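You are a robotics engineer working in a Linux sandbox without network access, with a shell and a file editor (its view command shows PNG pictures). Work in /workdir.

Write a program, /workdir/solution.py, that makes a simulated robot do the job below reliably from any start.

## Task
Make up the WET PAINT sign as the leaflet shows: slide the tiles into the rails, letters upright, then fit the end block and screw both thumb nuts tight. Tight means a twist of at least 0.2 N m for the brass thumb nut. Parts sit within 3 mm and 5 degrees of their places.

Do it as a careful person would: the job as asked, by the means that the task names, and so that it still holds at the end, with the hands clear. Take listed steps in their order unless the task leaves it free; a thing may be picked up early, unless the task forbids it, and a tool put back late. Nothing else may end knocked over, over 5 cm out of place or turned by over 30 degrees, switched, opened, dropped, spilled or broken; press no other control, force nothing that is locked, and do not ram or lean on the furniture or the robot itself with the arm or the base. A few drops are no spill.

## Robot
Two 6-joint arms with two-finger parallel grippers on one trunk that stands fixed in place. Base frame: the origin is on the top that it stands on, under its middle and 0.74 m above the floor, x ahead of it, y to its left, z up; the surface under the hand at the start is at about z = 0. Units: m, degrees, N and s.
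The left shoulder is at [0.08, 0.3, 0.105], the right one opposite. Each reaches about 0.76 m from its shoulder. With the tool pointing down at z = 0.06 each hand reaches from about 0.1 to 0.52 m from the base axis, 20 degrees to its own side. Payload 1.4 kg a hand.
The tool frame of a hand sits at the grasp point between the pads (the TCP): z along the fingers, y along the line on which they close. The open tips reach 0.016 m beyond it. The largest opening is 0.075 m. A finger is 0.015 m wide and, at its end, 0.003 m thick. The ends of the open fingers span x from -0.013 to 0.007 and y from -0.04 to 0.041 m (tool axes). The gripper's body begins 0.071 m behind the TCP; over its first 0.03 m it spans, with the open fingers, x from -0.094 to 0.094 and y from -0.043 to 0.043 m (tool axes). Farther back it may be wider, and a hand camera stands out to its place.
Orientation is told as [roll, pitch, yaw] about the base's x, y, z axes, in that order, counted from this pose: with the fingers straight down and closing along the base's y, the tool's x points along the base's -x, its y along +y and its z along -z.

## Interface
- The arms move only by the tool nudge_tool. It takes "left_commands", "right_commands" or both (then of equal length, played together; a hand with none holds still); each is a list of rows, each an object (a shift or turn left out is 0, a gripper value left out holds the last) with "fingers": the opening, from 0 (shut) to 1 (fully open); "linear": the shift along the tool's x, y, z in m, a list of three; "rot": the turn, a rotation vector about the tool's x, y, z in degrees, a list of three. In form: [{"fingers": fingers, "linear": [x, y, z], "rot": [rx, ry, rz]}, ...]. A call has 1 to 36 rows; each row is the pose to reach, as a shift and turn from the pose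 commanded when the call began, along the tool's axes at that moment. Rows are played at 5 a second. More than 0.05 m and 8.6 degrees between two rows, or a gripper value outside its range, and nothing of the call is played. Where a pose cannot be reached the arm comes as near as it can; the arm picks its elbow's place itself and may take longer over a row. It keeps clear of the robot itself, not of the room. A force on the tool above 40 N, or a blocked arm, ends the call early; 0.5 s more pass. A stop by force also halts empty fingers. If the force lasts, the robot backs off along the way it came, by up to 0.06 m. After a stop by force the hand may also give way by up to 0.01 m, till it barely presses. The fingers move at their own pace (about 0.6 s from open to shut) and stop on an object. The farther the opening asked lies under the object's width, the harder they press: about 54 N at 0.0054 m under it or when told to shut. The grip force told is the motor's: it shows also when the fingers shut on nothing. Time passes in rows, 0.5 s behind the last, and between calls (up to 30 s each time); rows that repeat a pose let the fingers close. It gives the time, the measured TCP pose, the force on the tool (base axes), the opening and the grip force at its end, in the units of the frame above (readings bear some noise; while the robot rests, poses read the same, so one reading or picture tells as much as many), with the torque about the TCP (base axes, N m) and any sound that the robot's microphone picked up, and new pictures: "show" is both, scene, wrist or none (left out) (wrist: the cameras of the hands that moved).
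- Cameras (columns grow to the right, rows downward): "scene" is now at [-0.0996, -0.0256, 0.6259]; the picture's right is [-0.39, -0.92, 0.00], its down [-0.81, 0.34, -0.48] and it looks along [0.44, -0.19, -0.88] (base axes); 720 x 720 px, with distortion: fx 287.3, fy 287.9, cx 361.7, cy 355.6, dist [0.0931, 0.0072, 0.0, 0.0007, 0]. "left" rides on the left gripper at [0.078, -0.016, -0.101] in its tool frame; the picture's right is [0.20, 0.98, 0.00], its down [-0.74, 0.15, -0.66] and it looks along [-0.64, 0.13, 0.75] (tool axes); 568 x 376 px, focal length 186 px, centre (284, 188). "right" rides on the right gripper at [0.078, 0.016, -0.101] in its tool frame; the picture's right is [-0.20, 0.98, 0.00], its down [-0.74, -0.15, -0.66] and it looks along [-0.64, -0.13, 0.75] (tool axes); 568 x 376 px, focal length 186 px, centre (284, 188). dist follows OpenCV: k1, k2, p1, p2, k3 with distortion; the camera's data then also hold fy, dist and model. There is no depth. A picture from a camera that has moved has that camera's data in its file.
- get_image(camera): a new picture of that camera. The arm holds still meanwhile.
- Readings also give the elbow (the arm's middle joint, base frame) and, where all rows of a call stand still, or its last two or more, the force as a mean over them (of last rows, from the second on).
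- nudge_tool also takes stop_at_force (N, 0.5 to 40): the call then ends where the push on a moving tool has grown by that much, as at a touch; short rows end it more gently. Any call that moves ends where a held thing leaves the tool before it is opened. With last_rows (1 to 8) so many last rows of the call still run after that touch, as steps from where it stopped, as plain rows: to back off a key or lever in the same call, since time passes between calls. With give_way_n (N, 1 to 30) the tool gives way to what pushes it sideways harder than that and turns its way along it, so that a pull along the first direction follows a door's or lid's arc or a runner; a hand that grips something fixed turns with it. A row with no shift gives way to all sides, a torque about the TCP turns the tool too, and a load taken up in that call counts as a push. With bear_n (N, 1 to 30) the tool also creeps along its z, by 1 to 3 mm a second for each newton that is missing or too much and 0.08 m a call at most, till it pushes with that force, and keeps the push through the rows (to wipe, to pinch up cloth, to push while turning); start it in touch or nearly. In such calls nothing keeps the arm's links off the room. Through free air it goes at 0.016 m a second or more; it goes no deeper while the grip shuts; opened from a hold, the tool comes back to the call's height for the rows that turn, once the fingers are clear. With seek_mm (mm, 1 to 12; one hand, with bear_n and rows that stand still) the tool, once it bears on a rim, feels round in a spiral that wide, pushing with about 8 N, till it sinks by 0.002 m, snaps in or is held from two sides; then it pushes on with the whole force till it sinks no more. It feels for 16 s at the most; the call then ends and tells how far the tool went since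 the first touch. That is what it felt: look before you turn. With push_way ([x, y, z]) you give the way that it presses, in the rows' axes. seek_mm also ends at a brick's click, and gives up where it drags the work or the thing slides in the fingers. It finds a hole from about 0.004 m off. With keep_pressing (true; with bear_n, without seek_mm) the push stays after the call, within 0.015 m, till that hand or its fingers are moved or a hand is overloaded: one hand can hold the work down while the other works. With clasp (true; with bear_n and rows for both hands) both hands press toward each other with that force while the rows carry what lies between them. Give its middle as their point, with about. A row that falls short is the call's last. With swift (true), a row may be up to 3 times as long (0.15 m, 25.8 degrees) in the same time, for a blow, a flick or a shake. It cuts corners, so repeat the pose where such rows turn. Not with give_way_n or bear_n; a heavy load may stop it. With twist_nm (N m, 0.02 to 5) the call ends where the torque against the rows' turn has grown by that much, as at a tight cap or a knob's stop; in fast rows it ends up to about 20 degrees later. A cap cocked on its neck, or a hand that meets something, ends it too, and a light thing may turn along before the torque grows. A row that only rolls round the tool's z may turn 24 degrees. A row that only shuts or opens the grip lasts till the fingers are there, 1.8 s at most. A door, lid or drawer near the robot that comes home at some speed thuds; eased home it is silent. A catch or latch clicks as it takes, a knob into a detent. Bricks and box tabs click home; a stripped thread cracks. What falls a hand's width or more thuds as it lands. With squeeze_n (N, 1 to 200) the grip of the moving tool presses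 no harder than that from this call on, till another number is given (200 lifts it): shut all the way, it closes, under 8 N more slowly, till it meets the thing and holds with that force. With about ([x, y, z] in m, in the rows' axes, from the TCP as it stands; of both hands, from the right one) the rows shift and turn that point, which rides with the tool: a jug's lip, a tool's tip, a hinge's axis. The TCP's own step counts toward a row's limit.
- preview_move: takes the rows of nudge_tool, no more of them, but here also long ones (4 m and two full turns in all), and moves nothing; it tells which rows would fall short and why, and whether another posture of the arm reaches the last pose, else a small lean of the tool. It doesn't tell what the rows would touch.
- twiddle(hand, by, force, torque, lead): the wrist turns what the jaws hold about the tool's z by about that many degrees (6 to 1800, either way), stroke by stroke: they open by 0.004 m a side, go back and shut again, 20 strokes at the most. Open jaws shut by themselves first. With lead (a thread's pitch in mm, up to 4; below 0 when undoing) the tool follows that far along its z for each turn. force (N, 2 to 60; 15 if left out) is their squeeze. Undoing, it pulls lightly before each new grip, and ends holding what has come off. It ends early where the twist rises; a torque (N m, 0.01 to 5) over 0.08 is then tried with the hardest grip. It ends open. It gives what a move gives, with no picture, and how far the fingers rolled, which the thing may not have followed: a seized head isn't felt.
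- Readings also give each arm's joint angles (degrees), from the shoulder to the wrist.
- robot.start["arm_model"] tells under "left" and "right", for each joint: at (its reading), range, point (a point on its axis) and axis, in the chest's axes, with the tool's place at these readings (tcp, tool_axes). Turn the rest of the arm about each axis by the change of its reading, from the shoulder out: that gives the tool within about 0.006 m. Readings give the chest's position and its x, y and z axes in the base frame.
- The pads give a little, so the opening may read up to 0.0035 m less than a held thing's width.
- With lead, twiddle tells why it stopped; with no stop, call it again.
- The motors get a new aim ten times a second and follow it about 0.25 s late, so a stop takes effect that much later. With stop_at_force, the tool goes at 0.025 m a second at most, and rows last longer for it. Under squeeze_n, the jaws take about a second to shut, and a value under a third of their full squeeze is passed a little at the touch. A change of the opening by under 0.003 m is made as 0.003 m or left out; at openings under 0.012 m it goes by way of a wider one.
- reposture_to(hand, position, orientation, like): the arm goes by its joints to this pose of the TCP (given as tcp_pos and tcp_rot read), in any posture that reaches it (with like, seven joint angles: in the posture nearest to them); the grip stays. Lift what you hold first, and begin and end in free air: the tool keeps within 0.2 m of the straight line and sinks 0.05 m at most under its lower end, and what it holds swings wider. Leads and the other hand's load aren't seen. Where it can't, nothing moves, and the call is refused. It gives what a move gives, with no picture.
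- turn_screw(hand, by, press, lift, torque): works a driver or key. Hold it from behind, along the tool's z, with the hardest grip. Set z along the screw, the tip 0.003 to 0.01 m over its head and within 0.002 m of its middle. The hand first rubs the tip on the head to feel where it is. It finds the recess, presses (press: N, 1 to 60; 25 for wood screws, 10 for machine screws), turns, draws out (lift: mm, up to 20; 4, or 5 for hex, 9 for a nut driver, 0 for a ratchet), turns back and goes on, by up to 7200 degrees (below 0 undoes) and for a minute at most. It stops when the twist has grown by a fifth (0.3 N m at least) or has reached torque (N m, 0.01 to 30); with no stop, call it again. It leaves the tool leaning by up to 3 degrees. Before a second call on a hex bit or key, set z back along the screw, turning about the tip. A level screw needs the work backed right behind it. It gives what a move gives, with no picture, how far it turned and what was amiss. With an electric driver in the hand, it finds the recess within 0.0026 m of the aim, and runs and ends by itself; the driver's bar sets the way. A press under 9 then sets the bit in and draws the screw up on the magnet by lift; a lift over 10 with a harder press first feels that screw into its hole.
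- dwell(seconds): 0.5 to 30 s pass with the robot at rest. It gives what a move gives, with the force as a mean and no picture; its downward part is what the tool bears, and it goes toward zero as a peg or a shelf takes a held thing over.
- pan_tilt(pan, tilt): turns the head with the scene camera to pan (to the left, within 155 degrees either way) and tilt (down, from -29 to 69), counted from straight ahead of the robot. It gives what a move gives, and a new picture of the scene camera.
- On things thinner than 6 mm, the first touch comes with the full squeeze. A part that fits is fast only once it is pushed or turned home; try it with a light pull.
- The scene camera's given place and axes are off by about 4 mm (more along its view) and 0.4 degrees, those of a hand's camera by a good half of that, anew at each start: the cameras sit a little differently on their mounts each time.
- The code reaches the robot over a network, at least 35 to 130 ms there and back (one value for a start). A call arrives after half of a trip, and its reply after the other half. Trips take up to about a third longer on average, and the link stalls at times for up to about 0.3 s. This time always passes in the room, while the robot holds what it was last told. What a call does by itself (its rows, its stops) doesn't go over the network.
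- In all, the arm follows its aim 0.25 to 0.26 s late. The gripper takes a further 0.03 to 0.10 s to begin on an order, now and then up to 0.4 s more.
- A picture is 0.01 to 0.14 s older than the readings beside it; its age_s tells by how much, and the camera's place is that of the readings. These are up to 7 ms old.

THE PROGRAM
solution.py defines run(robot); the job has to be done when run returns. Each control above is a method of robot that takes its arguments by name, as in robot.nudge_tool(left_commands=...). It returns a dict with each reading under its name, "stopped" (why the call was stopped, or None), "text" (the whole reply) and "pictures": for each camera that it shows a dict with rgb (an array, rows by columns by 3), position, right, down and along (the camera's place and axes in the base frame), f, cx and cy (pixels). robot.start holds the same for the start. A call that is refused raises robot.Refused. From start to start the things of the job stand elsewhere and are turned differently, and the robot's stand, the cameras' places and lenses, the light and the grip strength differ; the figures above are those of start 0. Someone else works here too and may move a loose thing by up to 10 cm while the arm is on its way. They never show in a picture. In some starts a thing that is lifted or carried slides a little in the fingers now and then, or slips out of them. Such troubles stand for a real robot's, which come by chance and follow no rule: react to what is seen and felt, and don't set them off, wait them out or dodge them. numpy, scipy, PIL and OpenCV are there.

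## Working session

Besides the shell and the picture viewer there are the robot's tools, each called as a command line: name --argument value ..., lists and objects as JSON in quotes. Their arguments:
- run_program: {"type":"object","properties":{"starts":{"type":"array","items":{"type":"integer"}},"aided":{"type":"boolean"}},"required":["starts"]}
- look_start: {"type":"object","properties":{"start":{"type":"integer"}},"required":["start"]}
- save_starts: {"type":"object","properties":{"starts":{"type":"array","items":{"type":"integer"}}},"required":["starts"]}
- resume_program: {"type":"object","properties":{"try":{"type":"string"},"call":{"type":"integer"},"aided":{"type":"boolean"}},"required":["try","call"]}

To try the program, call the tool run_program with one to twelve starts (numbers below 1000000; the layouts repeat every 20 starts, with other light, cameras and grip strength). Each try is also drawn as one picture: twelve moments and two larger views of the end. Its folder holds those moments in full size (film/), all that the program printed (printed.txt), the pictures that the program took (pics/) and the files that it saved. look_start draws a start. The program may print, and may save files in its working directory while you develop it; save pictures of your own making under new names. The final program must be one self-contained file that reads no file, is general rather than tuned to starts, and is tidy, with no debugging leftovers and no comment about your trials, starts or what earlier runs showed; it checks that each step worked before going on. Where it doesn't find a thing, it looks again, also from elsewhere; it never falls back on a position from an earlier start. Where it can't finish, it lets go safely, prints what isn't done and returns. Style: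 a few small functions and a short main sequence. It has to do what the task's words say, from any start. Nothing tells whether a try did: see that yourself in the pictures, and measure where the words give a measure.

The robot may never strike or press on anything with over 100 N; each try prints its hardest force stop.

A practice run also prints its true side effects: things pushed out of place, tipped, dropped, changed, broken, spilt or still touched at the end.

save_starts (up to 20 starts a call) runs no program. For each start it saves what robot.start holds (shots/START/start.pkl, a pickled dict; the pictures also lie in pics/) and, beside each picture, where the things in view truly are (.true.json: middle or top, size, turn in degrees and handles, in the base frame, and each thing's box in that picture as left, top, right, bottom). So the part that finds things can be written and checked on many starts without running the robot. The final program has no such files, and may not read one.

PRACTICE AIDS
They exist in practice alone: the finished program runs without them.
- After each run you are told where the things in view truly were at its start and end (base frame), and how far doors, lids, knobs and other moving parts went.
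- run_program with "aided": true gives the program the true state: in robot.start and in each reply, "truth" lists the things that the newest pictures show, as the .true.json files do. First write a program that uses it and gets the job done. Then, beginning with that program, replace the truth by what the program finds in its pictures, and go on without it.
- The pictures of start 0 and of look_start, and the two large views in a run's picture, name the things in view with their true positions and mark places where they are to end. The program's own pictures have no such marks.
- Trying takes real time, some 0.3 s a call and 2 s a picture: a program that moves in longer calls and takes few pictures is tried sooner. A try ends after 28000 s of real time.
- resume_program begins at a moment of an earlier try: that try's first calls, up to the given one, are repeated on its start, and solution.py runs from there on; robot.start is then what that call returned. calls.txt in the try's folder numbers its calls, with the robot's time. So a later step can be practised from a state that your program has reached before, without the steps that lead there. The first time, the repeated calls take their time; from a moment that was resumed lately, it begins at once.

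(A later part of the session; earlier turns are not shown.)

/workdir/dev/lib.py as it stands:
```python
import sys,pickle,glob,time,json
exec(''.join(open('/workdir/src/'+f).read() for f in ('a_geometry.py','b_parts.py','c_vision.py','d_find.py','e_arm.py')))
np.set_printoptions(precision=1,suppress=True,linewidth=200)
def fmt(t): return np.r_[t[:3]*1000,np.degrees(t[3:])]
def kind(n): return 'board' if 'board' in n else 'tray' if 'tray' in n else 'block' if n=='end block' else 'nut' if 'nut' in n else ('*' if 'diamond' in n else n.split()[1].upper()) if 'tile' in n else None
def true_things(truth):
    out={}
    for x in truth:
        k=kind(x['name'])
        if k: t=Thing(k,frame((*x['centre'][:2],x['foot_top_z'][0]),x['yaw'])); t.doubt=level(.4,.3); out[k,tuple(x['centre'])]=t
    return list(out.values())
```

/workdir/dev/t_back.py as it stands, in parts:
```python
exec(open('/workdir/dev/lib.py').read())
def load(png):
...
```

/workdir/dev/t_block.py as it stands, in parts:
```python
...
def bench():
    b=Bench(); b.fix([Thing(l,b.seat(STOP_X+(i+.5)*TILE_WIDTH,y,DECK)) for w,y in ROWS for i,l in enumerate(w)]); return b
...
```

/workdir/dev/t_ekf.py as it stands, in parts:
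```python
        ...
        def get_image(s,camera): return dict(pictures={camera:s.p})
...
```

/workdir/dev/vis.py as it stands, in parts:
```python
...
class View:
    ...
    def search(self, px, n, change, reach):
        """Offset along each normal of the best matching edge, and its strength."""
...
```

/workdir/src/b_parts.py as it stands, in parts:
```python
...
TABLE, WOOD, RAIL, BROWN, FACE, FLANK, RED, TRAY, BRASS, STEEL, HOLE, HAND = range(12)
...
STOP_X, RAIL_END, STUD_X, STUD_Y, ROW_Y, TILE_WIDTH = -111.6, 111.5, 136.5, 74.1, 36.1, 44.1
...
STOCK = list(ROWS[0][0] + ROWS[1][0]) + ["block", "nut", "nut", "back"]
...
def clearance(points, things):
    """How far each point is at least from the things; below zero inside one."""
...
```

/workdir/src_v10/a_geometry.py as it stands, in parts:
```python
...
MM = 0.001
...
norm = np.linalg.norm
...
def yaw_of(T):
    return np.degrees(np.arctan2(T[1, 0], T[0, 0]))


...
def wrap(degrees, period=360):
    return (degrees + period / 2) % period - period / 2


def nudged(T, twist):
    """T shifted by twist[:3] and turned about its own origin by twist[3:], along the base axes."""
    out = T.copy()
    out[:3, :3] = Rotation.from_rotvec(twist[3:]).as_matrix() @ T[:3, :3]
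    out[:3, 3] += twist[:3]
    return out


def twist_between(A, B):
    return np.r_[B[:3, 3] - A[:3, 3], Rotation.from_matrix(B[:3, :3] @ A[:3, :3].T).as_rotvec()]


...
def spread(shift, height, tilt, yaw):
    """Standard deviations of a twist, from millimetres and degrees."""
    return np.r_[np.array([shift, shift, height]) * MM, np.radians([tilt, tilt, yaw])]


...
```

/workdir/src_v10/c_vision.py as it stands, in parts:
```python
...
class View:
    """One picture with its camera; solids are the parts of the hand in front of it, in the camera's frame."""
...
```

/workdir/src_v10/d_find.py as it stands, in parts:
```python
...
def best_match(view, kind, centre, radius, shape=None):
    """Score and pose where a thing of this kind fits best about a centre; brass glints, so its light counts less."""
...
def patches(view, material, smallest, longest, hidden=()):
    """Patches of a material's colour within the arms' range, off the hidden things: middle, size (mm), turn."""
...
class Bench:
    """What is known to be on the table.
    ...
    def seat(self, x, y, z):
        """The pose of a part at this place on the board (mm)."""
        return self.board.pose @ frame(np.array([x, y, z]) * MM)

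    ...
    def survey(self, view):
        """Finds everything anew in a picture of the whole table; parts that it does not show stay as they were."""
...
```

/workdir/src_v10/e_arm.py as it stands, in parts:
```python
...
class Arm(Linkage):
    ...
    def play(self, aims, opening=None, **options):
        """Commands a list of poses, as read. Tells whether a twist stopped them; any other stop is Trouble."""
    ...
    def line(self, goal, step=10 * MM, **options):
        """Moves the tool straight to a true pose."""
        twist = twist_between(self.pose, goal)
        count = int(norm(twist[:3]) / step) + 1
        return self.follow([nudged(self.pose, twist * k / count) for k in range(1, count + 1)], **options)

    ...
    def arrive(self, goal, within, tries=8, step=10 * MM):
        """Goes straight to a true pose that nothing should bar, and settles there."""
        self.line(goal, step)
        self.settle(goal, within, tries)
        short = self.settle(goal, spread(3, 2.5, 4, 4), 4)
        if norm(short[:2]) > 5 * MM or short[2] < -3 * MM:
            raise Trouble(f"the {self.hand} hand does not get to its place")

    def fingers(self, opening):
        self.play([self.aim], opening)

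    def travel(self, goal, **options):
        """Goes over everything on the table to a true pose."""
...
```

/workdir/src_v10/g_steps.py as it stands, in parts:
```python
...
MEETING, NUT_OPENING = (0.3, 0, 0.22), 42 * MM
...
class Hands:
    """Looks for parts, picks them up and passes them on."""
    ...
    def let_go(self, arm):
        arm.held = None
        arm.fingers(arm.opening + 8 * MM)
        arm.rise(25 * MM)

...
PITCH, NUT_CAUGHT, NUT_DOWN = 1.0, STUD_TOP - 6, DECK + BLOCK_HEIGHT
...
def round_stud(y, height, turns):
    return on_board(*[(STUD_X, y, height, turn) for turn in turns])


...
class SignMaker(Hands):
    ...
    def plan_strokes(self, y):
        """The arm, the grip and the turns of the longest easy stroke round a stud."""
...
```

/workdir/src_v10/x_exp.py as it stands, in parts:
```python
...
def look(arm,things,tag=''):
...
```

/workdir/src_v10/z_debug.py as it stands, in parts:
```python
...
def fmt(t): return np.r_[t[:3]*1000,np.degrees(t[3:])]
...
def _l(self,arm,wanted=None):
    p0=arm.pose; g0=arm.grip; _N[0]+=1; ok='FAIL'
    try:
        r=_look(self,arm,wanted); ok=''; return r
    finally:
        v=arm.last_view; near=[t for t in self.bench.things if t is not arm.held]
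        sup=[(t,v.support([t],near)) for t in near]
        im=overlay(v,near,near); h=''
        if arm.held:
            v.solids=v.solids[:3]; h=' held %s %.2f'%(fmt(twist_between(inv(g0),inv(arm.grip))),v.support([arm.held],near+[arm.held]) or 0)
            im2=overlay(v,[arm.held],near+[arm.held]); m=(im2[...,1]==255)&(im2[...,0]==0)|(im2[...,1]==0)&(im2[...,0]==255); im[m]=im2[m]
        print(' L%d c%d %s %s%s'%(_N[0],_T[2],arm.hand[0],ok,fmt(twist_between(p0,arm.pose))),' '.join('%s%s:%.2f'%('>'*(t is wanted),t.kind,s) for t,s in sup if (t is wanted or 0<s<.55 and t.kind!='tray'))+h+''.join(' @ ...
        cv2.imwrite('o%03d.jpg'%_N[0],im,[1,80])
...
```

```bash
cd /workdir && cat > dev/t_miss.py <<'EOF'
exec(open('/workdir/dev/lib.py').read())
from PIL import Image
def load(png):
    j=json.load(open(png[:-4]+'.json')); j['rgb']=np.array(Image.open(png).convert('RGB')); return j
for d in sorted(sum([glob.glob(f'/workdir/runs/{r}_*') for r in sys.argv[1:]],[])):
    p=sorted(glob.glob(d+'/pics/0[0-9][0-9]_scene.png'))[1]
    v=View(load(p)); b=Bench(); b.survey(v)
    ks=[t.kind for t in b.loose]; miss=[k for k in set(STOCK) if ks.count(k)<STOCK.count(k)]
    br=[(m,s) for m,s,_ in patches(v,BRASS,120,70) if clearance(m[None],[b.board])[0]>5*MM]
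    print(d[-12:],miss,' '.join('%s%s:%.2f'%((m[:2]*1000).round().astype(int).tolist(),np.round(s).astype(int).tolist(),best_match(v,'nut',m,22*MM)[0]) for m,s in br),flush=True)
EOF
python3 dev/t_miss.py 077 078 079
```

```text
077_start800 ['back', 'nut'] [257, -568][23, 35]:0.79
077_start801 ['back', 'nut'] [300, -519][23, 34]:0.82
077_start802 ['back'] [262, -366][20, 25]:0.87 [137, -319][20, 25]:0.90
077_start803 ['back'] [66, -166][20, 20]:0.91 [246, -111][18, 24]:0.89
077_start804 ['back'] [152, -345][22, 20]:0.90 [245, -274][19, 23]:0.90
077_start805 ['back'] [293, -486][23, 33]:0.81 [297, -351][20, 27]:0.88
077_start806 ['back'] [289, -416][21, 30]:0.86 [235, -310][18, 23]:0.89
077_start807 ['back'] [220, -404][23, 30]:0.86 [202, -233][20, 23]:0.90
077_start808 ['back'] [227, -464][24, 31]:0.80 [207, -393][23, 31]:0.81
077_start809 ['back'] [269, -190][24, 28]:0.86 [120, -130][21, 23]:0.91
078_start810 ['back'] [181, -239][22, 22]:0.86 [143, -156][20, 22]:0.90
078_start811 ['back'] [221, -437][23, 31]:0.83 [234, -368][23, 31]:0.84
078_start812 ['back', 'nut'] [292, -499][24, 34]:0.80
078_start813 ['back'] [270, -414][23, 31]:0.84 [195, -237][20, 24]:0.89
078_start814 ['back'] [170, -389][20, 27]:0.88 [231, -317][22, 22]:0.89
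078_start815 ['back'] [157, -376][24, 22]:0.90 [157, -238][21, 24]:0.92
078_start816 ['back'] [246, -230][22, 29]:0.86 [85, -108][20, 22]:0.90
078_start817 ['back'] [145, -239][20, 24]:0.91 [215, -224][20, 22]:0.90
078_start818 ['back'] [224, -457][23, 30]:0.87 [195, -234][20, 22]:0.90
078_start819 ['back'] [244, -314][21, 28]:0.87 [243, -220][18, 23]:0.89
079_start820 ['back', 'nut'] [269, -573][23, 33]:0.80
079_start821 ['back', 'nut'] [297, -516][23, 33]:0.83
079_start823 ['back'] [64, -165][22, 20]:0.91 [244, -110][20, 24]:0.90
079_start824 ['back'] [147, -348][20, 24]:0.90 [242, -276][20, 25]:0.89
079_start827 ['back'] [221, -400][24, 31]:0.85 [203, -227][20, 25]:0.90
079_start829 ['back'] [263, -194][24, 26]:0.87 [115, -136][21, 22]:0.90
079_start830 ['back'] [190, -241][20, 25]:0.85 [153, -160][20, 22]:0.90
079_start831 ['back'] [220, -452][23, 30]:0.84 [233, -381][23, 31]:0.84
079_start832 ['back', 'nut'] [294, -492][24, 34]:0.82
079_start835 ['back'] [161, -380][21, 25]:0.88 [160, -241][21, 25]:0.91
079_start836 ['back'] [261, -227][23, 30]:0.86 [99, -106][20, 22]:0.91
079_start838 ['back'] [225, -464][24, 31]:0.83 [193, -237][20, 25]:0.89
```

```bash
cd /workdir && sed -n 90,140p src/z_debug.py; python3 - <<'EOF'
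import json,glob
f=sorted(glob.glob('/workdir/shots/0/pics/*scene.true.json'))[0]
j=json.load(open(f)); 
print([x for x in (j if isinstance(j,list) else j['things']) if 'nut' in x['name']][0])
EOF
```

```text
    return _ms(self,arm,view,things,wanted,effort)
Belief.measure=_m
_run=run
def run(robot):
    with open('out.txt','w') as f, contextlib.redirect_stdout(f):
        t0=_time.time(); _T[2:]=[0]
        try: _run(_Robot(robot))
        except Exception: traceback.print_exc(file=f)
        pickle.dump(_CALLS,open('calls.pkl','wb'))
        print('END t=%.0f calls %d real %.0f'%(_T[0],_T[2],_time.time()-t0))
def assume(m,rows=0,block=False,nuts=()):
    b=m.bench; parts=[Thing(l,b.seat(home_x(i),y,DECK)) for w,y in ROWS[:rows] for i,l in enumerate(w)]
    if block: parts+=[Thing('block',b.seat(STUD_X,0,DECK))]
    parts+=[Thing('nut',b.seat(STUD_X,y,DECK+BLOCK_HEIGHT)) for y in nuts]; b.fix(parts)
def verbose(robot):
    can=Arm.can
    def c(self,poses,op,mg):
        pm=robot._r.preview_move; txt=[]
        class P:
            def preview_move(s,**k): r=pm(**k); txt.append(r['text']); return r
        old=self.robot; self.robot=P(); ok=can(self,poses,op,mg); self.robot=old
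        print(self.hand[0],ok,np.degrees(self.angles(poses[-1])).round().astype(int),(poses[-1][:3,3]*1000).round().astype(int),re.sub(r'(, \d+)+(, \d+)',r'..\2',txt[0])[27:150].replace('\n','|')); return ok
    Arm.can=c
{'name': 'brass thumb nut', 'centre': [0.106, -0.461, 0.007], 'size': [0.027, 0.027, 0.014], 'yaw': -152.0, 'tilt': 0, 'foot_top_z': [0.0, 0.014], 'box': [494, 342, 502, 352]}
```

```bash
cd /workdir && cat > src/z_tight.py <<'EOF'

_ps2=Hands.persist
def _p2(self,name,step,*a):
    r=_ps2(self,name,step,*a)
    if name=='a thumb nut' and a[0]<0:
        for y,sign in ((STUD_Y,1),(-STUD_Y,-1)):
            board=self.bench.board; arm,grip,arc=self.plan_strokes(y); mid=[arc[4 if sign<0 else 7]]
            arm.travel(board.pose@round_stud(y,NUT_DOWN+18,mid)[0]@grip,opening=NUT_OPENING); self.look(arm,board)
            arm.line(board.pose@round_stud(y,NUT_DOWN+4,mid)[0]@grip); self.look(arm,board)
            goal=board.pose@round_stud(y,NUT_DOWN,mid)[0]@grip
            arm.arrive(goal,spread(.6,1,1,2),8)
            def yaws():
                t=self.robot.get_image(camera=arm.hand)['truth']; c=self.bench.seat(STUD_X,y,0)[:2,3]
                return [x['yaw'] for x in t if 'nut' in x['name'] and norm(np.array(x['centre'][:2])-c)<.03],[x['yaw'] for x in t if 'board' in x['name']]
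            print('TEST','loosen' if sign>0 else 'tighten','open',arm.twist,yaws())
            free=[]
            for k in (1,2,3): arm.play([nudged(arm.aim,np.radians([0,0,0,0,0,sign*2]))]*3); free.append(arm.twist)
            print('  free',free)
            arm.fingers(0); print('  shut',arm.twist,yaws()); y0=yaw_of(arm.read)
            for k in range(16):
                arm.play([nudged(arm.aim,np.radians([0,0,0,0,0,sign*1.5]))]*4)
                print('  step',k,'tool %.1f'%wrap(yaw_of(arm.read)-y0),'twist',arm.twist,yaws())
            self.let_go(arm); print('  after',yaws())
    return r
Hands.persist=_p2
EOF
cat > src/z_down.py <<'EOF'

_sd=Hands.set_down
def _sd2(self,arm,spot):
    part=arm.held
    print(' set_down',part.kind,(spot[:3,3]*1000).round(),'loose',[(t.kind,(t.pose[:3,3]*1000).round().tolist()) for t in self.bench.loose if t.kind=='nut'])
    try: return _sd(self,arm,spot)
    except Trouble:
        print('  set_down failed: part z %.1f barred %s'%(part.pose[2,3]*1000,arm.barred),'lag',fmt(twist_between(arm.read,arm.aim)),_CALLS[-1][2][:900]); raise
Hands.set_down=_sd2
EOF
./mk.sh z_debug.py z_tight.py z_down.py
```

```text
1808 solution.py
```

run_program --starts '[823,830,831,838]' --aided true

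```text
start 823: the program ran to its end; ended at 1625 s after 1131 calls; force stops 0; side effects: none; picture: runs/080_start823/film.png
truly, at the start (base frame, m): railed sign board middle [0.3, 0.074, 0.019], turned -148.0 degrees; diamond tile middle [0.424, 0.416, 0.011], turned -88.0 degrees; letter w tile middle [0.46, -0.195, 0.011], turned -81.0 degrees; letter e tile middle [0.335, 0.503, 0.011], turned -88.0 degrees; letter t tile middle [0.252, 0.411, 0.011], turned -88.0 degrees; diamond tile middle [0.387, -0.282, 0.011], turned -81.0 degrees; letter p tile middle [0.249, 0.501, 0.011], turned -88.0 degrees; letter a tile middle [0.472, -0.269, 0.011], turned -81.0 degrees; letter i tile middle [0.421, 0.506, 0.011], turned -88.0 degrees; letter n tile middle [0.338, 0.413, 0.011], turned -88.0 degrees; letter t tile middle [0.375, -0.208, 0.011], turned -81.0 degrees; end block middle [0.428, -0.354, 0.01], turned -81.0 degrees; brass thumb nut middle [0.253, -0.116, 0.007], turned 81.0 degrees; brass thumb nut middle [0.069, -0.171, 0.007], turned -136.0 degrees; end block tray middle [0.387, -0.285, 0.007], turned -81.0 degrees; tile tray middle [0.336, 0.458, 0.007], turned -88.0 degrees
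truly, at the end (base frame, m): railed sign board middle [0.298, 0.078, 0.019], turned -150.0 degrees; diamond tile middle [0.241, 0.003, 0.021], turned -150.0 degrees; letter w tile middle [0.355, 0.069, 0.021], turned -150.0 degrees; letter e tile middle [0.317, 0.047, 0.021], turned -150.0 degrees; letter t tile middle [0.205, 0.065, 0.021], turned -150.0 degrees; diamond tile middle [0.393, 0.091, 0.021], turned -150.0 degrees; letter p tile middle [0.357, 0.154, 0.021], turned -150.0 degrees; letter a tile middle [0.319, 0.132, 0.021], turned -150.0 degrees; letter i tile middle [0.281, 0.11, 0.021], turned -150.0 degrees; letter n tile middle [0.243, 0.088, 0.021], turned -150.0 degrees; letter t tile middle [0.279, 0.025, 0.021], turned -150.0 degrees; end block middle [0.18, 0.01, 0.02], turned 30.0 degrees; brass thumb nut middle [0.217, -0.055, 0.033], turned 103.0 degrees; brass thumb nut middle [0.143, 0.073, 0.033], turned -141.0 degrees; orange t-shirt middle [0.297, -0.54, 0.035], its own corners (two of the hem, then the upper outer ends) [[0.216, -0.535, 0.002], [0.292, -0.517, 0.001], [0.313, -0.638, 0.001], [0.236, -0.467, 0.003]], the middle of its top edge [0.389, -0.593, 0.002], 17% lying open; tile tray middle [0.336, 0.458, 0.007], turned -88.0 degrees

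start 830: the program ran to its end; ended at 1564 s after 890 calls; force stops 0; side effects: none; picture: runs/080_start830/film.png
truly, at the start (base frame, m): railed sign board middle [0.261, 0.027, 0.019], turned -21.0 degrees; diamond tile middle [0.424, 0.315, 0.011], turned -87.0 degrees; letter w tile middle [0.429, -0.275, 0.011], turned -90.0 degrees; letter e tile middle [0.333, 0.4, 0.011], turned -87.0 degrees; letter t tile middle [0.252, 0.305, 0.011], turned -87.0 degrees; diamond tile middle [0.343, -0.35, 0.011], turned -90.0 degrees; letter p tile middle [0.247, 0.395, 0.011], turned -87.0 degrees; letter a tile middle [0.429, -0.35, 0.011], turned -90.0 degrees; letter i tile middle [0.419, 0.405, 0.011], turned -87.0 degrees; letter n tile middle [0.338, 0.31, 0.011], turned -87.0 degrees; letter t tile middle [0.343, -0.275, 0.011], turned -90.0 degrees; end block middle [0.372, -0.427, 0.01], turned -90.0 degrees; brass thumb nut middle [0.152, -0.161, 0.007], turned -83.0 degrees; brass thumb nut middle [0.189, -0.243, 0.007], turned 166.0 degrees; tile tray middle [0.335, 0.355, 0.007], turned -87.0 degrees; end block tray middle [0.343, -0.353, 0.007], turned -90.0 degrees
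truly, at the end (base frame, m): railed sign board middle [0.261, 0.029, 0.019], turned -20.0 degrees; diamond tile middle [0.355, 0.032, 0.021], turned -20.0 degrees; letter w tile middle [0.231, 0.078, 0.021], turned -20.0 degrees; letter e tile middle [0.273, 0.062, 0.021], turned -20.0 degrees; letter t tile middle [0.33, -0.035, 0.021], turned -20.0 degrees; diamond tile middle [0.19, 0.093, 0.021], turned -20.0 degrees; letter p tile middle [0.165, 0.026, 0.021], turned -20.0 degrees; letter a tile middle [0.207, 0.011, 0.021], turned -20.0 degrees; letter i tile middle [0.248, -0.005, 0.021], turned -20.0 degrees; letter n tile middle [0.289, -0.02, 0.021], turned -20.0 degrees; letter t tile middle [0.314, 0.047, 0.021], turned -20.0 degrees; end block middle [0.389, -0.019, 0.02], turned -20.0 degrees; brass thumb nut middle [0.415, 0.051, 0.033], turned -49.0 degrees; brass thumb nut middle [0.363, -0.088, 0.033], turned -70.0 degrees; orange t-shirt middle [0.297, -0.64, 0.035], its own corners (two of the hem, then the upper outer ends) [[0.216, -0.635, 0.002], [0.292, -0.617, 0.001], [0.313, -0.738, 0.001], [0.236, -0.567, 0.003]], the middle of its top edge [0.389, -0.693, 0.002], 17% lying open; end block tray middle [0.343, -0.353, 0.007], turned -90.0 degrees

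start 831: the program ran to its end; ended at 1569 s after 941 calls; force stops 0; side effects: none; picture: runs/080_start831/film.png
truly, at the start (base frame, m): railed sign board middle [0.304, -0.133, 0.019], turned -105.0 degrees; diamond tile middle [0.443, 0.147, 0.011], turned -94.0 degrees; letter w tile middle [0.414, -0.374, 0.011], turned -84.0 degrees; letter e tile middle [0.363, 0.243, 0.011], turned -94.0 degrees; letter t tile middle [0.272, 0.159, 0.011], turned -94.0 degrees; diamond tile middle [0.337, -0.459, 0.011], turned -84.0 degrees; letter p tile middle [0.278, 0.249, 0.011], turned -94.0 degrees; letter a tile middle [0.422, -0.449, 0.011], turned -84.0 degrees; letter i tile middle [0.449, 0.237, 0.011], turned -94.0 degrees; letter n tile middle [0.358, 0.153, 0.011], turned -94.0 degrees; letter t tile middle [0.329, -0.384, 0.011], turned -84.0 degrees; end block middle [0.376, -0.532, 0.01], turned -84.0 degrees; brass thumb nut middle [0.234, -0.379, 0.011], turned 81.0 degrees; tile tray middle [0.361, 0.198, 0.007], turned -94.0 degrees; end block tray middle [0.337, -0.462, 0.007], turned -84.0 degrees; wet paint sign leaflet middle [0.631, -0.107, 0.133], turned -90.0 degrees
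truly, at the end (base frame, m): railed sign board middle [0.306, -0.134, 0.019], turned -105.0 degrees; diamond tile middle [0.319, -0.227, 0.021], turned -105.0 degrees; letter w tile middle [0.352, -0.099, 0.021], turned -105.0 degrees; letter e tile middle [0.341, -0.142, 0.021], turned -105.0 degrees; letter t tile middle [0.249, -0.209, 0.021], turned -104.0 degrees; diamond tile middle [0.363, -0.057, 0.021], turned -105.0 degrees; letter p tile middle [0.293, -0.038, 0.021], turned -105.0 degrees; letter a tile middle [0.282, -0.081, 0.021], turned -105.0 degrees; letter i tile middle [0.271, -0.124, 0.021], turned -105.0 degrees; letter n tile middle [0.26, -0.166, 0.021], turned -105.0 degrees; letter t tile middle [0.33, -0.184, 0.021], turned -105.0 degrees; end block middle [0.272, -0.266, 0.02], turned -104.0 degrees; brass thumb nut middle [0.343, -0.284, 0.033], turned 124.0 degrees; brass thumb nut middle [0.2, -0.247, 0.033], turned -41.0 degrees; orange t-shirt middle [0.297, -0.74, 0.035], its own corners (two of the hem, then the upper outer ends) [[0.216, -0.735, 0.002], [0.292, -0.717, 0.001], [0.313, -0.838, 0.001], [0.236, -0.667, 0.003]], the middle of its top edge [0.389, -0.793, 0.002], 17% lying open; end block tray middle [0.337, -0.462, 0.007], turned -84.0 degrees

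start 838: the program ran to its end; ended at 1560 s after 915 calls; force stops 0; side effects: none; picture: runs/080_start838/film.png
truly, at the start (base frame, m): railed sign board middle [0.304, -0.09, 0.019], turned -177.0 degrees; diamond tile middle [0.431, 0.143, 0.011], turned -101.0 degrees; letter w tile middle [0.396, -0.355, 0.011], turned -86.0 degrees; letter e tile middle [0.363, 0.248, 0.011], turned -101.0 degrees; letter t tile middle [0.262, 0.175, 0.011], turned -101.0 degrees; diamond tile middle [0.316, -0.436, 0.011], turned -86.0 degrees; letter p tile middle [0.279, 0.264, 0.011], turned -101.0 degrees; letter a tile middle [0.402, -0.429, 0.011], turned -86.0 degrees; letter i tile middle [0.448, 0.231, 0.011], turned -101.0 degrees; letter n tile middle [0.346, 0.159, 0.011], turned -101.0 degrees; letter t tile middle [0.31, -0.361, 0.011], turned -86.0 degrees; end block middle [0.352, -0.51, 0.01], turned -86.0 degrees; brass thumb nut middle [0.198, -0.237, 0.007], turned -118.0 degrees; tile tray middle [0.355, 0.203, 0.007], turned -101.0 degrees; end block tray middle [0.316, -0.439, 0.007], turned -86.0 degrees; wet paint sign leaflet middle [0.629, -0.146, 0.133], turned -91.0 degrees
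truly, at the end (base frame, m): railed sign board middle [0.303, -0.088, 0.019], turned -178.0 degrees; diamond tile middle [0.393, -0.12, 0.021], turned -178.0 degrees; letter w tile middle [0.349, -0.122, 0.021], turned -178.0 degrees; letter e tile middle [0.305, -0.124, 0.021], turned -178.0 degrees; letter t tile middle [0.261, -0.125, 0.021], turned -178.0 degrees; diamond tile middle [0.217, -0.127, 0.021], turned -178.0 degrees; letter p tile middle [0.391, -0.049, 0.021], turned -178.0 degrees; letter a tile middle [0.347, -0.051, 0.021], turned -178.0 degrees; letter i tile middle [0.303, -0.052, 0.021], turned -178.0 degrees; letter n tile middle [0.259, -0.054, 0.021], turned -178.0 degrees; letter t tile middle [0.215, -0.055, 0.021], turned -178.0 degrees; end block middle [0.166, -0.092, 0.02], turned 2.0 degrees; brass thumb nut middle [0.169, -0.167, 0.033], turned -145.0 degrees; brass thumb nut middle [0.164, -0.019, 0.033], turned -145.0 degrees; orange t-shirt middle [0.297, -0.74, 0.035], its own corners (two of the hem, then the upper outer ends) [[0.216, -0.735, 0.002], [0.292, -0.717, 0.001], [0.313, -0.838, 0.001], [0.236, -0.667, 0.003]], the middle of its top edge [0.389, -0.793, 0.002], 17% lying open; end block tray middle [0.316, -0.439, 0.007], turned -86.0 degrees
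```

```bash
cd /workdir && cp tmp/final_v10.py solution.py; for d in runs/080_*; do echo $d; grep wring $d/out.txt | tr '\n' ' '; echo; grep -E "^TEST|  free|  shut|  step|  after" $d/out.txt | sed -e 's/  step [0-9]* tool //; s/twist //; s/[][(),]//g; s/\.0 / /g' | tr '\n' '|' | sed 's/TEST/\nTEST/g'; echo; done; grep -A3 -E "set_down" runs/080_start823/out.txt | cut -c1-300 | head -40
```

```text
runs/080_start823
  wring 0.41/0.08   wring 0.45/0.08   wring 0.47/0.08   wring 0.47/0.08 

TEST loosen open 0 80 -150.0|  free 0 0.01 -0.03|  shut -0.07 80 -150.0|0.1 -0.16 80 -150.0|0.5 -0.27 80 -150.0|1.4 -0.37 81 -150.0|2.8 -0.4 82 -150.0|4.7 -0.36 84 -150.0|6.3 -0.31 85 -150.0|8.1 -0.3 87 -150.0|9.8 -0.26 89 -150.0|11.6 -0.26 91 -150.0|13.4 -0.19 93 -150.0|15 -0.2 94 -150.0|16.4 -0.2 96 -150.0|17.9 -0.19 97 -150.0|19.9 -0.13 99 -150.0|21.7 -0.16 101 -150.0|23.1 -0.13 103 -150.0|  after 103 -150.0|
TEST tighten open 0.02 -137 -150.0|  free 0.06 -0.02 0.01|  shut -0.03 -137 -150.0|-0.7 0.08 -137 -150.0|-1.7 0.12 -137 -150.0|-2.8 0.18 -137 -150.0|-4 0.25 -137 -150.0|-4.9 0.28 -137 -150.0|-6.1 0.32 -137 -150.0|-7.4 0.42 -137 -150.0|-8.2 0.44 -138 -150.0|-9.6 0.5 -138 -150.0|-10.6 0.55 -139 -150.0|-12 0.58 -139 -150.0|-13.3 0.59 -139 -150.0|-15.1 0.57 -140 -150.0|-16.6 0.53 -140 -150.0|-18.4 0.52 -141 -150.0|-20.2 0.4 -141 -150.0|  after -141 -150.0|
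runs/080_start830
  wring 0.41/0.07   wring 0.43/0.07   wring 0.47/0.10   wring 0.48/0.10 

TEST loosen open 0.04 -72 -20.0|  free 0.01 -0.04 0.0|  shut -0.01 -72 -20.0|0.2 -0.17 -72 -20.0|0.6 -0.27 -71 -20.0|1.5 -0.38 -70 -20.0|3.1 -0.38 -69 -20.0|4.7 -0.34 -67 -20.0|6.4 -0.36 -66 -20.0|8.1 -0.26 -64 -20.0|9.7 -0.24 -62 -20.0|11.2 -0.24 -61 -20.0|13.1 -0.22 -59 -20.0|14.7 -0.21 -57 -20.0|16.2 -0.21 -56 -20.0|18 -0.16 -54 -20.0|19.8 -0.13 -52 -20.0|21.3 -0.13 -51 -20.0|22.8 -0.1 -49 -20.0|  after -49 -20.0|
TEST tighten open -0.02 -68 -20.0|  free 0.01 0.03 0.02|  shut 0.05 -68 -20.0|-0.3 0.21 -69 -20.0|-0.6 0.3 -69 -20.0|-1.3 0.43 -69 -20.0|-2.7 0.43 -69 -20.0|-4.6 0.42 -70 -20.0|-6 0.43 -70 -20.0|-7.8 0.36 -70 -20.0|-9.6 0.35 -70 -20.0|-11.6 0.28 -70 -20.0|-13.4 0.26 -70 -20.0|-15 0.22 -70 -20.0|-16.9 0.14 -70 -20.0|-18.6 0.09 -70 -20.0|-20.1 0.08 -70 -20.0|-21.5 0.13 -70 -20.0|-22.8 0.19 -70 -20.0|  after -70 -20.0|
runs/080_start831
  wring 0.42/0.09   wring 0.50/0.09   wring 0.46/0.10   wring 0.44/0.10 

TEST loosen open 0.01 119 -105.0|  free -0.01 -0.01 -0.03|  shut -0.09 119 -105.0|0.2 -0.16 119 -105.0|0.5 -0.25 120 -105.0|1.3 -0.35 120 -105.0|2.6 -0.42 120 -105.0|4.6 -0.39 121 -105.0|5.9 -0.34 121 -105.0|7.8 -0.36 122 -105.0|9.5 -0.33 122 -105.0|11 -0.27 122 -105.0|12.5 -0.26 123 -105.0|14.4 -0.27 123 -105.0|16.1 -0.2 123 -105.0|18.1 -0.13 123 -105.0|19.3 -0.23 123 -105.0|20.6 -0.21 123 -105.0|21.7 -0.23 123 -105.0|  after 123 -105.0|
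TEST tighten open -0.04 -18 -105.0|  free 0.03 0 0.03|  shut 0.06 -18 -105.0|-0.2 0.26 -18 -105.0|-1.8 0.11 -19 -105.0|-3.5 0.08 -21 -105.0|-5 0.14 -23 -105.0|-6.9 0.12 -24 -105.0|-8.2 0.16 -26 -105.0|-9.9 0.16 -28 -105.0|-11.5 0.14 -29 -105.0|-12.8 0.12 -30 -105.0|-14.5 0.16 -32 -105.0|-16.1 0.19 -34 -105.0|-17.6 0.16 -35 -105.0|-19.1 0.12 -37 -105.0|-20.8 0.16 -38 -105.0|-21.8 0.15 -39 -105.0|-23.4 0.2 -41 -105.0|  after -41 -105.0|
runs/080_start838
  wring 0.40/0.10   wring 0.50/0.10   wring 0.43/0.09   wring 0.41/0.09 

TEST loosen open -0.02 -148 -178.0|  free -0.04 -0.01 0.01|  shut -0.06 -148 -178.0|0.1 -0.12 -148 -178.0|0.6 -0.27 -148 -178.0|1.3 -0.32 -148 -178.0|2.9 -0.32 -147 -178.0|4.5 -0.31 -147 -178.0|6.3 -0.31 -146 -178.0|8 -0.22 -146 -178.0|9.5 -0.25 -146 -178.0|11 -0.24 -146 -178.0|13.1 -0.22 -145 -178.0|14.5 -0.15 -145 -178.0|16.6 -0.14 -145 -178.0|17.9 -0.16 -145 -178.0|19.4 -0.13 -145 -178.0|20.8 -0.22 -145 -178.0|22 -0.22 -145 -178.0|  after -145 -178.0|
TEST tighten open 0 -141 -178.0|  free 0.03 0.01 0.02|  shut 0 -141 -178.0|-0.2 0.19 -141 -178.0|-1.2 0.23 -141 -178.0|-2.6 0.25 -141 -178.0|-4.3 0.22 -141 -178.0|-6.3 0.13 -141 -178.0|-7.7 0.2 -141 -178.0|-8.9 0.19 -141 -178.0|-10.4 0.22 -141 -178.0|-11.3 0.29 -141 -178.0|-12.3 0.37 -141 -178.0|-13.4 0.44 -142 -178.0|-14.5 0.45 -142 -178.0|-15.7 0.53 -143 -178.0|-17 0.54 -144 -178.0|-18.5 0.51 -145 -178.0|-19.8 0.54 -145 -178.0|  after -145 -178.0|
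 set_down W [ 160. -140.    0.] loose [('nut', [63.0, -166.0, 0.0]), ('nut', [247.0, -111.0, -0.0])]
 L15 c78 r [-1.3  0.   0.1  0.2  0.1  0. ]  held [-0.9  0.7 -1.6 -0.7  0.2  0.1] 0.94
 plan W [ 161. -140.    0.] right turn -90 lean 0 op 60 0 calls 4
 L16 c88 r [ 0.5  1.  -0.4  0.1 -0.2  0.1] >W:1.00
--
 set_down A [320. -80.   0.] loose [('nut', [63.0, -166.0, 0.0]), ('nut', [247.0, -111.0, -0.0])]
 L45 c261 r [ 0.5 -0.1  0.1 -0.2  0.  -0.1]  held [ 0.   0.  -1.3 -0.1 -0.9  0.3] 0.94
 plan A [320. -80.   0.] left turn 90 lean 0 op 60 0 calls 8
 L46 c276 l [-1.1  0.   0.3  0.2  0.3 -0. ] >A:0.98 T:0.27 N:0.43
--
 set_down nut [ 260. -100.    0.] loose [('nut', [68.0, -144.0, 17.0])]
 L96 c864 r [ 0.4  0.1  0.5 -0.  -0.1  0. ]  held [ 1.3  0.1  0.2  0.  -0.   0. ] 0.61
 plan nut [260. -99.   0.] left turn 180 lean 0 op 42 0 calls 8
 L97 c879 l [-0.3  0.4  0.5  0.1  0.1  0.1] >nut:0.61
```

```bash
cd /workdir && d=runs/080_start831; ls $d/pics | tail -8; awk '/== a thumb nut/{n++} n==2' $d/out.txt | grep -v "  step" | cut -c1-170 | head -70
```

```text
985_right.json
985_right.png
987_right.json
987_right.png
989_right.json
989_right.png
994_right.json
994_right.png
== a thumb nut t=1130 call [668]
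 plan nut [ 220. -452.    4.] right turn 180 lean 0 op 42 2 calls 6
 L106 c676 r [-0.3  0.5  0.1 -0.1  0.   0.1] >nut:0.70
 L107 c678 r [ 0.2  0.1  0.2  0.1  0.  -0. ] >nut:0.69
 L108 c687 r [-0.7  0.5 -0.7  0.3  0.1 -0.1] >board:0.84 held [-0.4 -0.8 -0.   0.  -0.   0. ] 0.72 @[133.6 -73.1  49.5  59.9] @[133.6 -73.1  49.5  59.9]
 L109 c689 r [ 0.1 -0.4 -0.3 -0.   0.1  0.1] >board:0.83 held [-0.8 -0.1 -0.   0.  -0.   0. ] 0.87 @[136.2 -75.2  41.1  60. ] @[136.2 -75.2  41.1  60. ]
   settle left [ 1.1  0.9  1.   0.2 -0.3  0. ] 12
 L110 c702 r [ 0.2  0.   0.2  0.  -0.  -0. ] >board:0.84 held [ 0.3 -0.2 -0.  -0.  -0.   0. ] 1.00 @[137.7 -74.5  38.7  59.9] @[137.7 -74.5  38.7  59.9]
   settle left [ 0.7  0.5  1.8  0.  -0.1 -0.2] 5
 L111 c710 r [ 0.   0.5  0.7 -0.3 -0.1  0.3]  held [ 0.3  1.4 -0.   0.  -0.  -0. ] 0.84 @[136.9 -74.7  31.4  -8.8] @[136.9 -74.7  31.4  -8.8]
 strokes right lean 8 [225.  27.]
 L112 c723 r [ 0.2  0.2 -1.1  0.3 -0.  -0.4] >board:0.82 @[135.8 -74.6  31.6  -0.1]
   stroke twist 0.1
 L113 c731 r [-0.1 -0.4  0.1 -0.   0.1  0. ] >board:0.79 @[136.3 -74.5  31.3  -0.1]
   stroke twist 0.07
 L114 c738 r [ 0.3 -0.   0.   0.  -0.   0. ] >board:0.81 @[136.3 -74.4  30.7  -0.1]
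   stroke twist 0.1
 L115 c746 r [ 0.2 -0.3 -0.1 -0.   0.   0. ] >board:0.79 @[136.3 -74.4  30.2  -0.1]
   stroke twist 0.1
 L116 c754 r [-0.5  0.  -0.  -0.1  0.   0. ] >board:0.80 @[136.3 -74.4  29.7  -0. ]
   stroke twist 0.11
 L117 c761 r [ 0.3  0.   0.3 -0.  -0.   0. ] >board:0.83 @[136.2 -74.4  29.2  -0. ]
   stroke twist 0.08
 L118 c769 r [-0.2  0.2 -0.1  0.1 -0.  -0. ] >board:0.79 @[136.3 -74.3  28.6  -0. ]
   stroke twist 0.09
 L119 c777 r [ 0.2 -0.1  0.1 -0.   0.  -0. ] >board:0.81 @[136.2 -74.4  28.   -0.1]
   stroke twist 0.11
 L120 c784 r [-0.  -0.2  0.1 -0.  -0.   0. ] >board:0.83 @[136.2 -74.3  27.7   0. ]
   stroke twist 0.02
 L121 c791 r [-0.1 -0.1 -0.1 -0.   0.1 -0. ] >board:0.80 @[136.3 -74.3  27.1  -0. ]
   stroke twist 0.1
 L122 c798 r [-0.  -0.1 -0.1  0.   0.  -0. ] >board:0.81 @[136.2 -74.4  26.4  -0. ]
   stroke twist -0.09
  wring 0.46/0.10
 L123 c816 r [-0.4  0.3  0.1 -0.1 -0.   0. ] >board:0.80 @[136.3 -74.3  26.2  -0. ]
   stroke twist -0.11
  wring 0.44/0.10
 L124 c828 r [ 0.2  0.9  0.3  0.1 -0.2  0.2] >nut:0.94 @[136.5 -74.4  26.6   0.2]
 strokes right lean 0 [210.  12.]
 L125 c832 r [ 0.3 -0.8 -0.3 -0.2 -0.   0. ] >board:0.82
 L126 c834 r [-0.1  0.3 -0.2  0.   0.  -0.1] >board:0.84
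TEST loosen open 0.01 ([119.0], [-105.0])
  free [-0.01, -0.01, -0.03]
  shut -0.09 ([119.0], [-105.0])
  after ([123.0], [-105.0])
 strokes right lean 8 [225.  27.]
 L127 c887 r [ 0.4  0.8  0.2  0.1 -0.1 -0.1] >board:0.73
 L128 c889 r [-0.5  0.1  0.6 -0.   0.1  0.2] >board:0.74
TEST tighten open -0.04 ([-18.0], [-105.0])
  free [0.03, 0.0, 0.03]
  shut 0.06 ([-18.0], [-105.0])
  after ([-41.0], [-105.0])
The sign is made up.
END t=1569 calls 941 real 956
```

```bash
cd /workdir && cat > dev/t_calls.py <<'EOF'
import pickle,sys,re,glob,numpy as np
d=glob.glob(f'/workdir/runs/{sys.argv[1]}*')[0]; C=pickle.load(open(d+'/calls.pkl','rb')); a,b=int(sys.argv[2]),int(sys.argv[3])
for n,k,t in C:
    if a<=n<=b:
        h='left' if 'left_commands' in k else 'right'; r=k[h+'_commands']
        g=lambda s:re.search(h+'.'+s+r'[^:]*: *(.*)',t).group(1)[:60]
        odd=[l[:90] for l in t.split('\n') if 'stopped' in l or 'out of reach' in l]
        print(n,len(r),'rz%.0f'%r[-1]['rot'][2],'f%s'%('%.2f'%r[-1]['fingers'] if 'fingers' in r[-1] else '-'),g('tcp_pos'),g('tcp_rot'),'F',g('contact_force'),'T',g('wrist_torque'),'w',g('grip_width'),'j',g('joint angles').split(',')[-1],*odd)
EOF
python3 dev/t_calls.py 080_start831 796 830; python3 dev/t_calls.py 080_start831 890 912
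```

```text
796 36 rz-190 f- [0.2042, -0.255, 0.049] [2.7, 10.3, 113.1] F [0.9, 0.8, -0.8] T [0.08, 0.01, -0.01] w 0.0417 j  -69.3]
797 1 rz-5 f- [0.2046, -0.256, 0.0489] [2.7, 10.2, 118.7] F [2.3, -1.0, 0.2] T [0.07, 0.05, 0.02] w 0.0417 j  -74.3]
799 1 rz-0 f- [0.2045, -0.2557, 0.049] [2.7, 10.2, 118.9] F [0.8, 0.1, 0.2] T [0.02, 0.0, 0.02] w 0.0417 j  -74.3]
800 1 rz-0 f0.00 [0.203, -0.257, 0.0493] [3.2, 10.3, 118.8] F [-1.0, -0.4, 0.8] T [0.1, -0.17, -0.02] w 0.0255 j  -74.1]
801 36 rz195 f- [0.2015, -0.2509, 0.048] [-3.9, 9.4, -42.1] F [-1.2, -0.1, -0.9] T [-0.07, -0.02, -0.09] w 0.0252 j  44.3] stopped in row 30 (right hand): the torque grew by the amount asked; the commanded pose is
802 4 rz3 f- [0.2018, -0.2512, 0.0479] [-3.9, 9.4, -42.9] F [1.3, 2.1, 1.0] T [-0.24, 0.08, 0.17] w 0.0252 j  44.8]
803 4 rz3 f- [0.2018, -0.2513, 0.0478] [-3.7, 9.3, -45.6] F [1.6, 0.9, 0.8] T [-0.15, -0.07, 0.17] w 0.0251 j  46.7]
804 4 rz3 f- [0.2018, -0.2513, 0.0476] [-3.7, 9.3, -48.3] F [1.7, 1.4, -0.3] T [0.04, 0.01, 0.16] w 0.0251 j  48.5]
805 4 rz3 f- [0.2018, -0.2513, 0.0475] [-3.7, 9.5, -50.8] F [0.9, 1.6, 0.2] T [-0.03, -0.16, 0.2] w 0.0251 j  50.2]
806 4 rz3 f- [0.202, -0.2514, 0.0474] [-3.5, 9.5, -53.8] F [0.4, 0.9, -0.2] T [-0.11, -0.03, 0.25] w 0.0252 j  52.3]
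807 4 rz3 f- [0.202, -0.2514, 0.0472] [-3.5, 9.3, -56.2] F [1.6, 0.6, 0.1] T [0.06, -0.13, 0.28] w 0.0252 j  54.3]
808 4 rz3 f- [0.2018, -0.2514, 0.0471] [-3.4, 9.4, -59.4] F [1.3, 1.4, 0.2] T [-0.04, -0.12, 0.28] w 0.0252 j  56.5]
809 4 rz3 f- [0.2018, -0.2514, 0.047] [-3.5, 9.6, -61.6] F [1.2, 1.0, 0.7] T [0.0, -0.19, 0.36] w 0.0252 j  58.0]
810 4 rz3 f- [0.2016, -0.2515, 0.0466] [-3.2, 9.4, -64.7] F [0.7, 1.5, 0.3] T [0.01, -0.2, 0.39] w 0.0253 j  60.4]
811 4 rz3 f- [0.2016, -0.2516, 0.0464] [-3.2, 9.5, -67.5] F [2.1, 1.3, -0.8] T [0.0, -0.12, 0.42] w 0.0254 j  62.4]
812 4 rz3 f- [0.2015, -0.2519, 0.0462] [-3.2, 9.1, -70.3] F [1.6, 0.3, 0.6] T [0.04, -0.16, 0.46] w 0.0255 j  64.9]
813 1 rz0 f0.56 [0.2037, -0.2522, 0.0473] [-3.4, 9.2, -73.4] F [-1.3, 0.9, -0.4] T [-0.07, -0.03, 0.03] w 0.0425 j  67.3]
814 36 rz-179 f- [0.2061, -0.2558, 0.0493] [2.6, 10.5, 108.2] F [1.8, 2.0, 1.0] T [0.05, 0.04, -0.09] w 0.0425 j  -65.7]
815 2 rz-11 f- [0.2059, -0.255, 0.0486] [2.6, 10.2, 119.1] F [-0.3, 0.7, 0.8] T [-0.01, 0.04, -0.11] w 0.0425 j  -74.8]
817 1 rz-0 f- [0.2062, -0.2558, 0.0488] [2.6, 10.0, 119.5] F [0.7, 1.3, 0.1] T [0.04, 0.0, -0.04] w 0.0425 j  -75.5]
818 1 rz0 f- [0.2053, -0.2565, 0.0482] [2.7, 10.3, 119.4] F [1.1, 1.7, 1.6] T [0.05, 0.06, 0.07] w 0.0425 j  -75.2]
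819 1 rz0 f0.00 [0.2039, -0.2576, 0.0481] [3.5, 10.3, 119.6] F [0.1, 0.2, 0.2] T [-0.11, 0.06, -0.01] w 0.0253 j  -75.2]
820 36 rz195 f- [0.2036, -0.2571, 0.0482] [3.4, 10.2, 117.1] F [1.7, 0.5, 0.0] T [0.05, 0.06, -0.11] w 0.0251 j  -73.0] stopped in row 3 (right hand): the torque grew by the amount asked; the commanded pose is 
821 4 rz3 f- [0.2035, -0.2575, 0.0484] [3.6, 10.4, 116.0] F [-1.4, -2.6, 0.2] T [0.15, -0.22, 0.23] w 0.0251 j  -72.1]
822 4 rz3 f- [0.2036, -0.2575, 0.0484] [4.0, 10.5, 114.7] F [-1.7, -0.6, 0.1] T [0.04, -0.08, 0.32] w 0.0252 j  -71.0]
823 4 rz3 f- [0.2037, -0.2574, 0.0486] [4.2, 10.1, 112.3] F [0.1, -2.9, -0.2] T [0.1, 0.2, 0.44] w 0.0253 j  -69.5]
824 1 rz0 f0.44 [0.2024, -0.2575, 0.0473] [3.8, 10.4, 109.7] F [-1.0, -0.2, 1.1] T [-0.05, 0.08, 0.08] w 0.0333 j  -66.9]
826 3 rz-2 f- [0.2016, -0.2582, 0.0701] [4.2, 10.5, 110.3] F [-0.3, -3.9, -3.8] T [0.0, -0.09, 0.05] w 0.0333 j  -67.3]
829 1 rz-0 f0.56 [0.2026, -0.2578, 0.0712] [3.8, 10.4, 109.6] F [-1.3, -0.9, -1.2] T [-0.01, -0.03, -0.03] w 0.0423 j  -66.9]
890 1 rz0 f- [0.2032, -0.2531, 0.0518] [0.2, 11.8, 52.2] F [-0.4, -0.4, 0.5] T [0.02, 0.06, -0.02] w 0.0422 j  -22.4]
891 1 rz-0 f- [0.2028, -0.2541, 0.0489] [0.5, 12.2, 52.6] F [0.0, 0.4, 0.3] T [0.05, 0.05, -0.04] w 0.0422 j  -22.8]
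893 3 rz2 f- [0.2027, -0.2559, 0.048] [0.5, 12.8, 50.8] F [-0.6, -0.1, 0.3] T [0.03, 0.02, 0.03] w 0.0422 j  -21.8]
894 3 rz2 f- [0.2024, -0.2564, 0.0477] [0.3, 12.8, 48.9] F [-0.3, 0.5, 0.9] T [0.0, 0.01, 0.0] w 0.0422 j  -20.5]
895 3 rz2 f- [0.2025, -0.2568, 0.048] [0.5, 12.8, 47.3] F [-0.7, -0.6, -0.6] T [-0.01, 0.03, 0.03] w 0.0422 j  -19.8]
896 1 rz0 f0.00 [0.2012, -0.256, 0.0478] [0.8, 12.9, 46.9] F [0.3, 2.1, -0.3] T [-0.15, -0.17, 0.06] w 0.0257 j  -19.3]
898 4 rz1 f- [0.2012, -0.2557, 0.0478] [0.8, 12.9, 46.7] F [-2.9, 1.6, -0.4] T [-0.21, -0.21, 0.26] w 0.0257 j  -19.2]
900 4 rz1 f- [0.201, -0.2556, 0.0477] [0.9, 12.8, 45.1] F [-2.3, 1.4, 0.5] T [-0.26, -0.11, 0.11] w 0.0257 j  -18.2]
902 4 rz1 f- [0.201, -0.2555, 0.0476] [0.8, 12.7, 43.4] F [-2.9, 1.8, 0.0] T [-0.15, -0.09, 0.08] w 0.0257 j  -17.1]
904 4 rz1 f- [0.2009, -0.2551, 0.0477] [0.8, 12.8, 41.9] F [-1.4, 4.5, -0.6] T [-0.45, -0.23, 0.14] w 0.0257 j  -16.0]
906 4 rz1 f- [0.2008, -0.2552, 0.0477] [0.6, 12.8, 40.0] F [-2.8, 2.2, -0.9] T [-0.26, -0.19, 0.12] w 0.0257 j  -14.6]
908 4 rz1 f- [0.2008, -0.2551, 0.0477] [0.5, 12.7, 38.7] F [-2.6, 1.8, 0.0] T [-0.27, -0.17, 0.16] w 0.0257 j  -13.8]
910 4 rz1 f- [0.2008, -0.255, 0.0477] [0.5, 13.0, 37.0] F [-1.7, 2.8, 0.1] T [-0.3, -0.19, 0.16] w 0.0257 j  -12.6]
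912 4 rz1 f- [0.2008, -0.2549, 0.0477] [0.4, 13.0, 35.4] F [-2.9, 2.5, -1.1] T [-0.45, -0.24, 0.14] w 0.0257 j  -11.5]
```

```bash
cd /workdir && cat > solution.py <<'EOF'
import numpy as np
def run(robot):
    def yaws(tag, r):
        t = robot.get_image(camera='right')['truth']
        print(tag, 'yaw %.1f' % r['right_tcp_rot'][2], 'T', r['right_wrist_torque'][2], 'w', r['right_grip_width'],
              [(x['name'][:5], x['yaw'], x['foot_top_z'][0], x['tilt']) for x in t if 'nut' in x['name'] or x['name'] == 'end block'])
    yaws('start', robot.start)
    print([x for x in robot.get_image(camera='right')['truth'] if 'nut' in x['name']])
    yaws('open', robot.nudge_tool(right_commands=[{'fingers': 0.44}]))
    yaws('dwell', robot.dwell(seconds=20))
    yaws('shut', robot.nudge_tool(right_commands=[{'fingers': 0}]))
    for k in range(6):
        yaws('step', robot.nudge_tool(right_commands=[{'rot': [0, 0, 1.5]}] * 4))
    yaws('open', robot.nudge_tool(right_commands=[{'fingers': 0.44}]))
EOF
```

```text
(no output)
```

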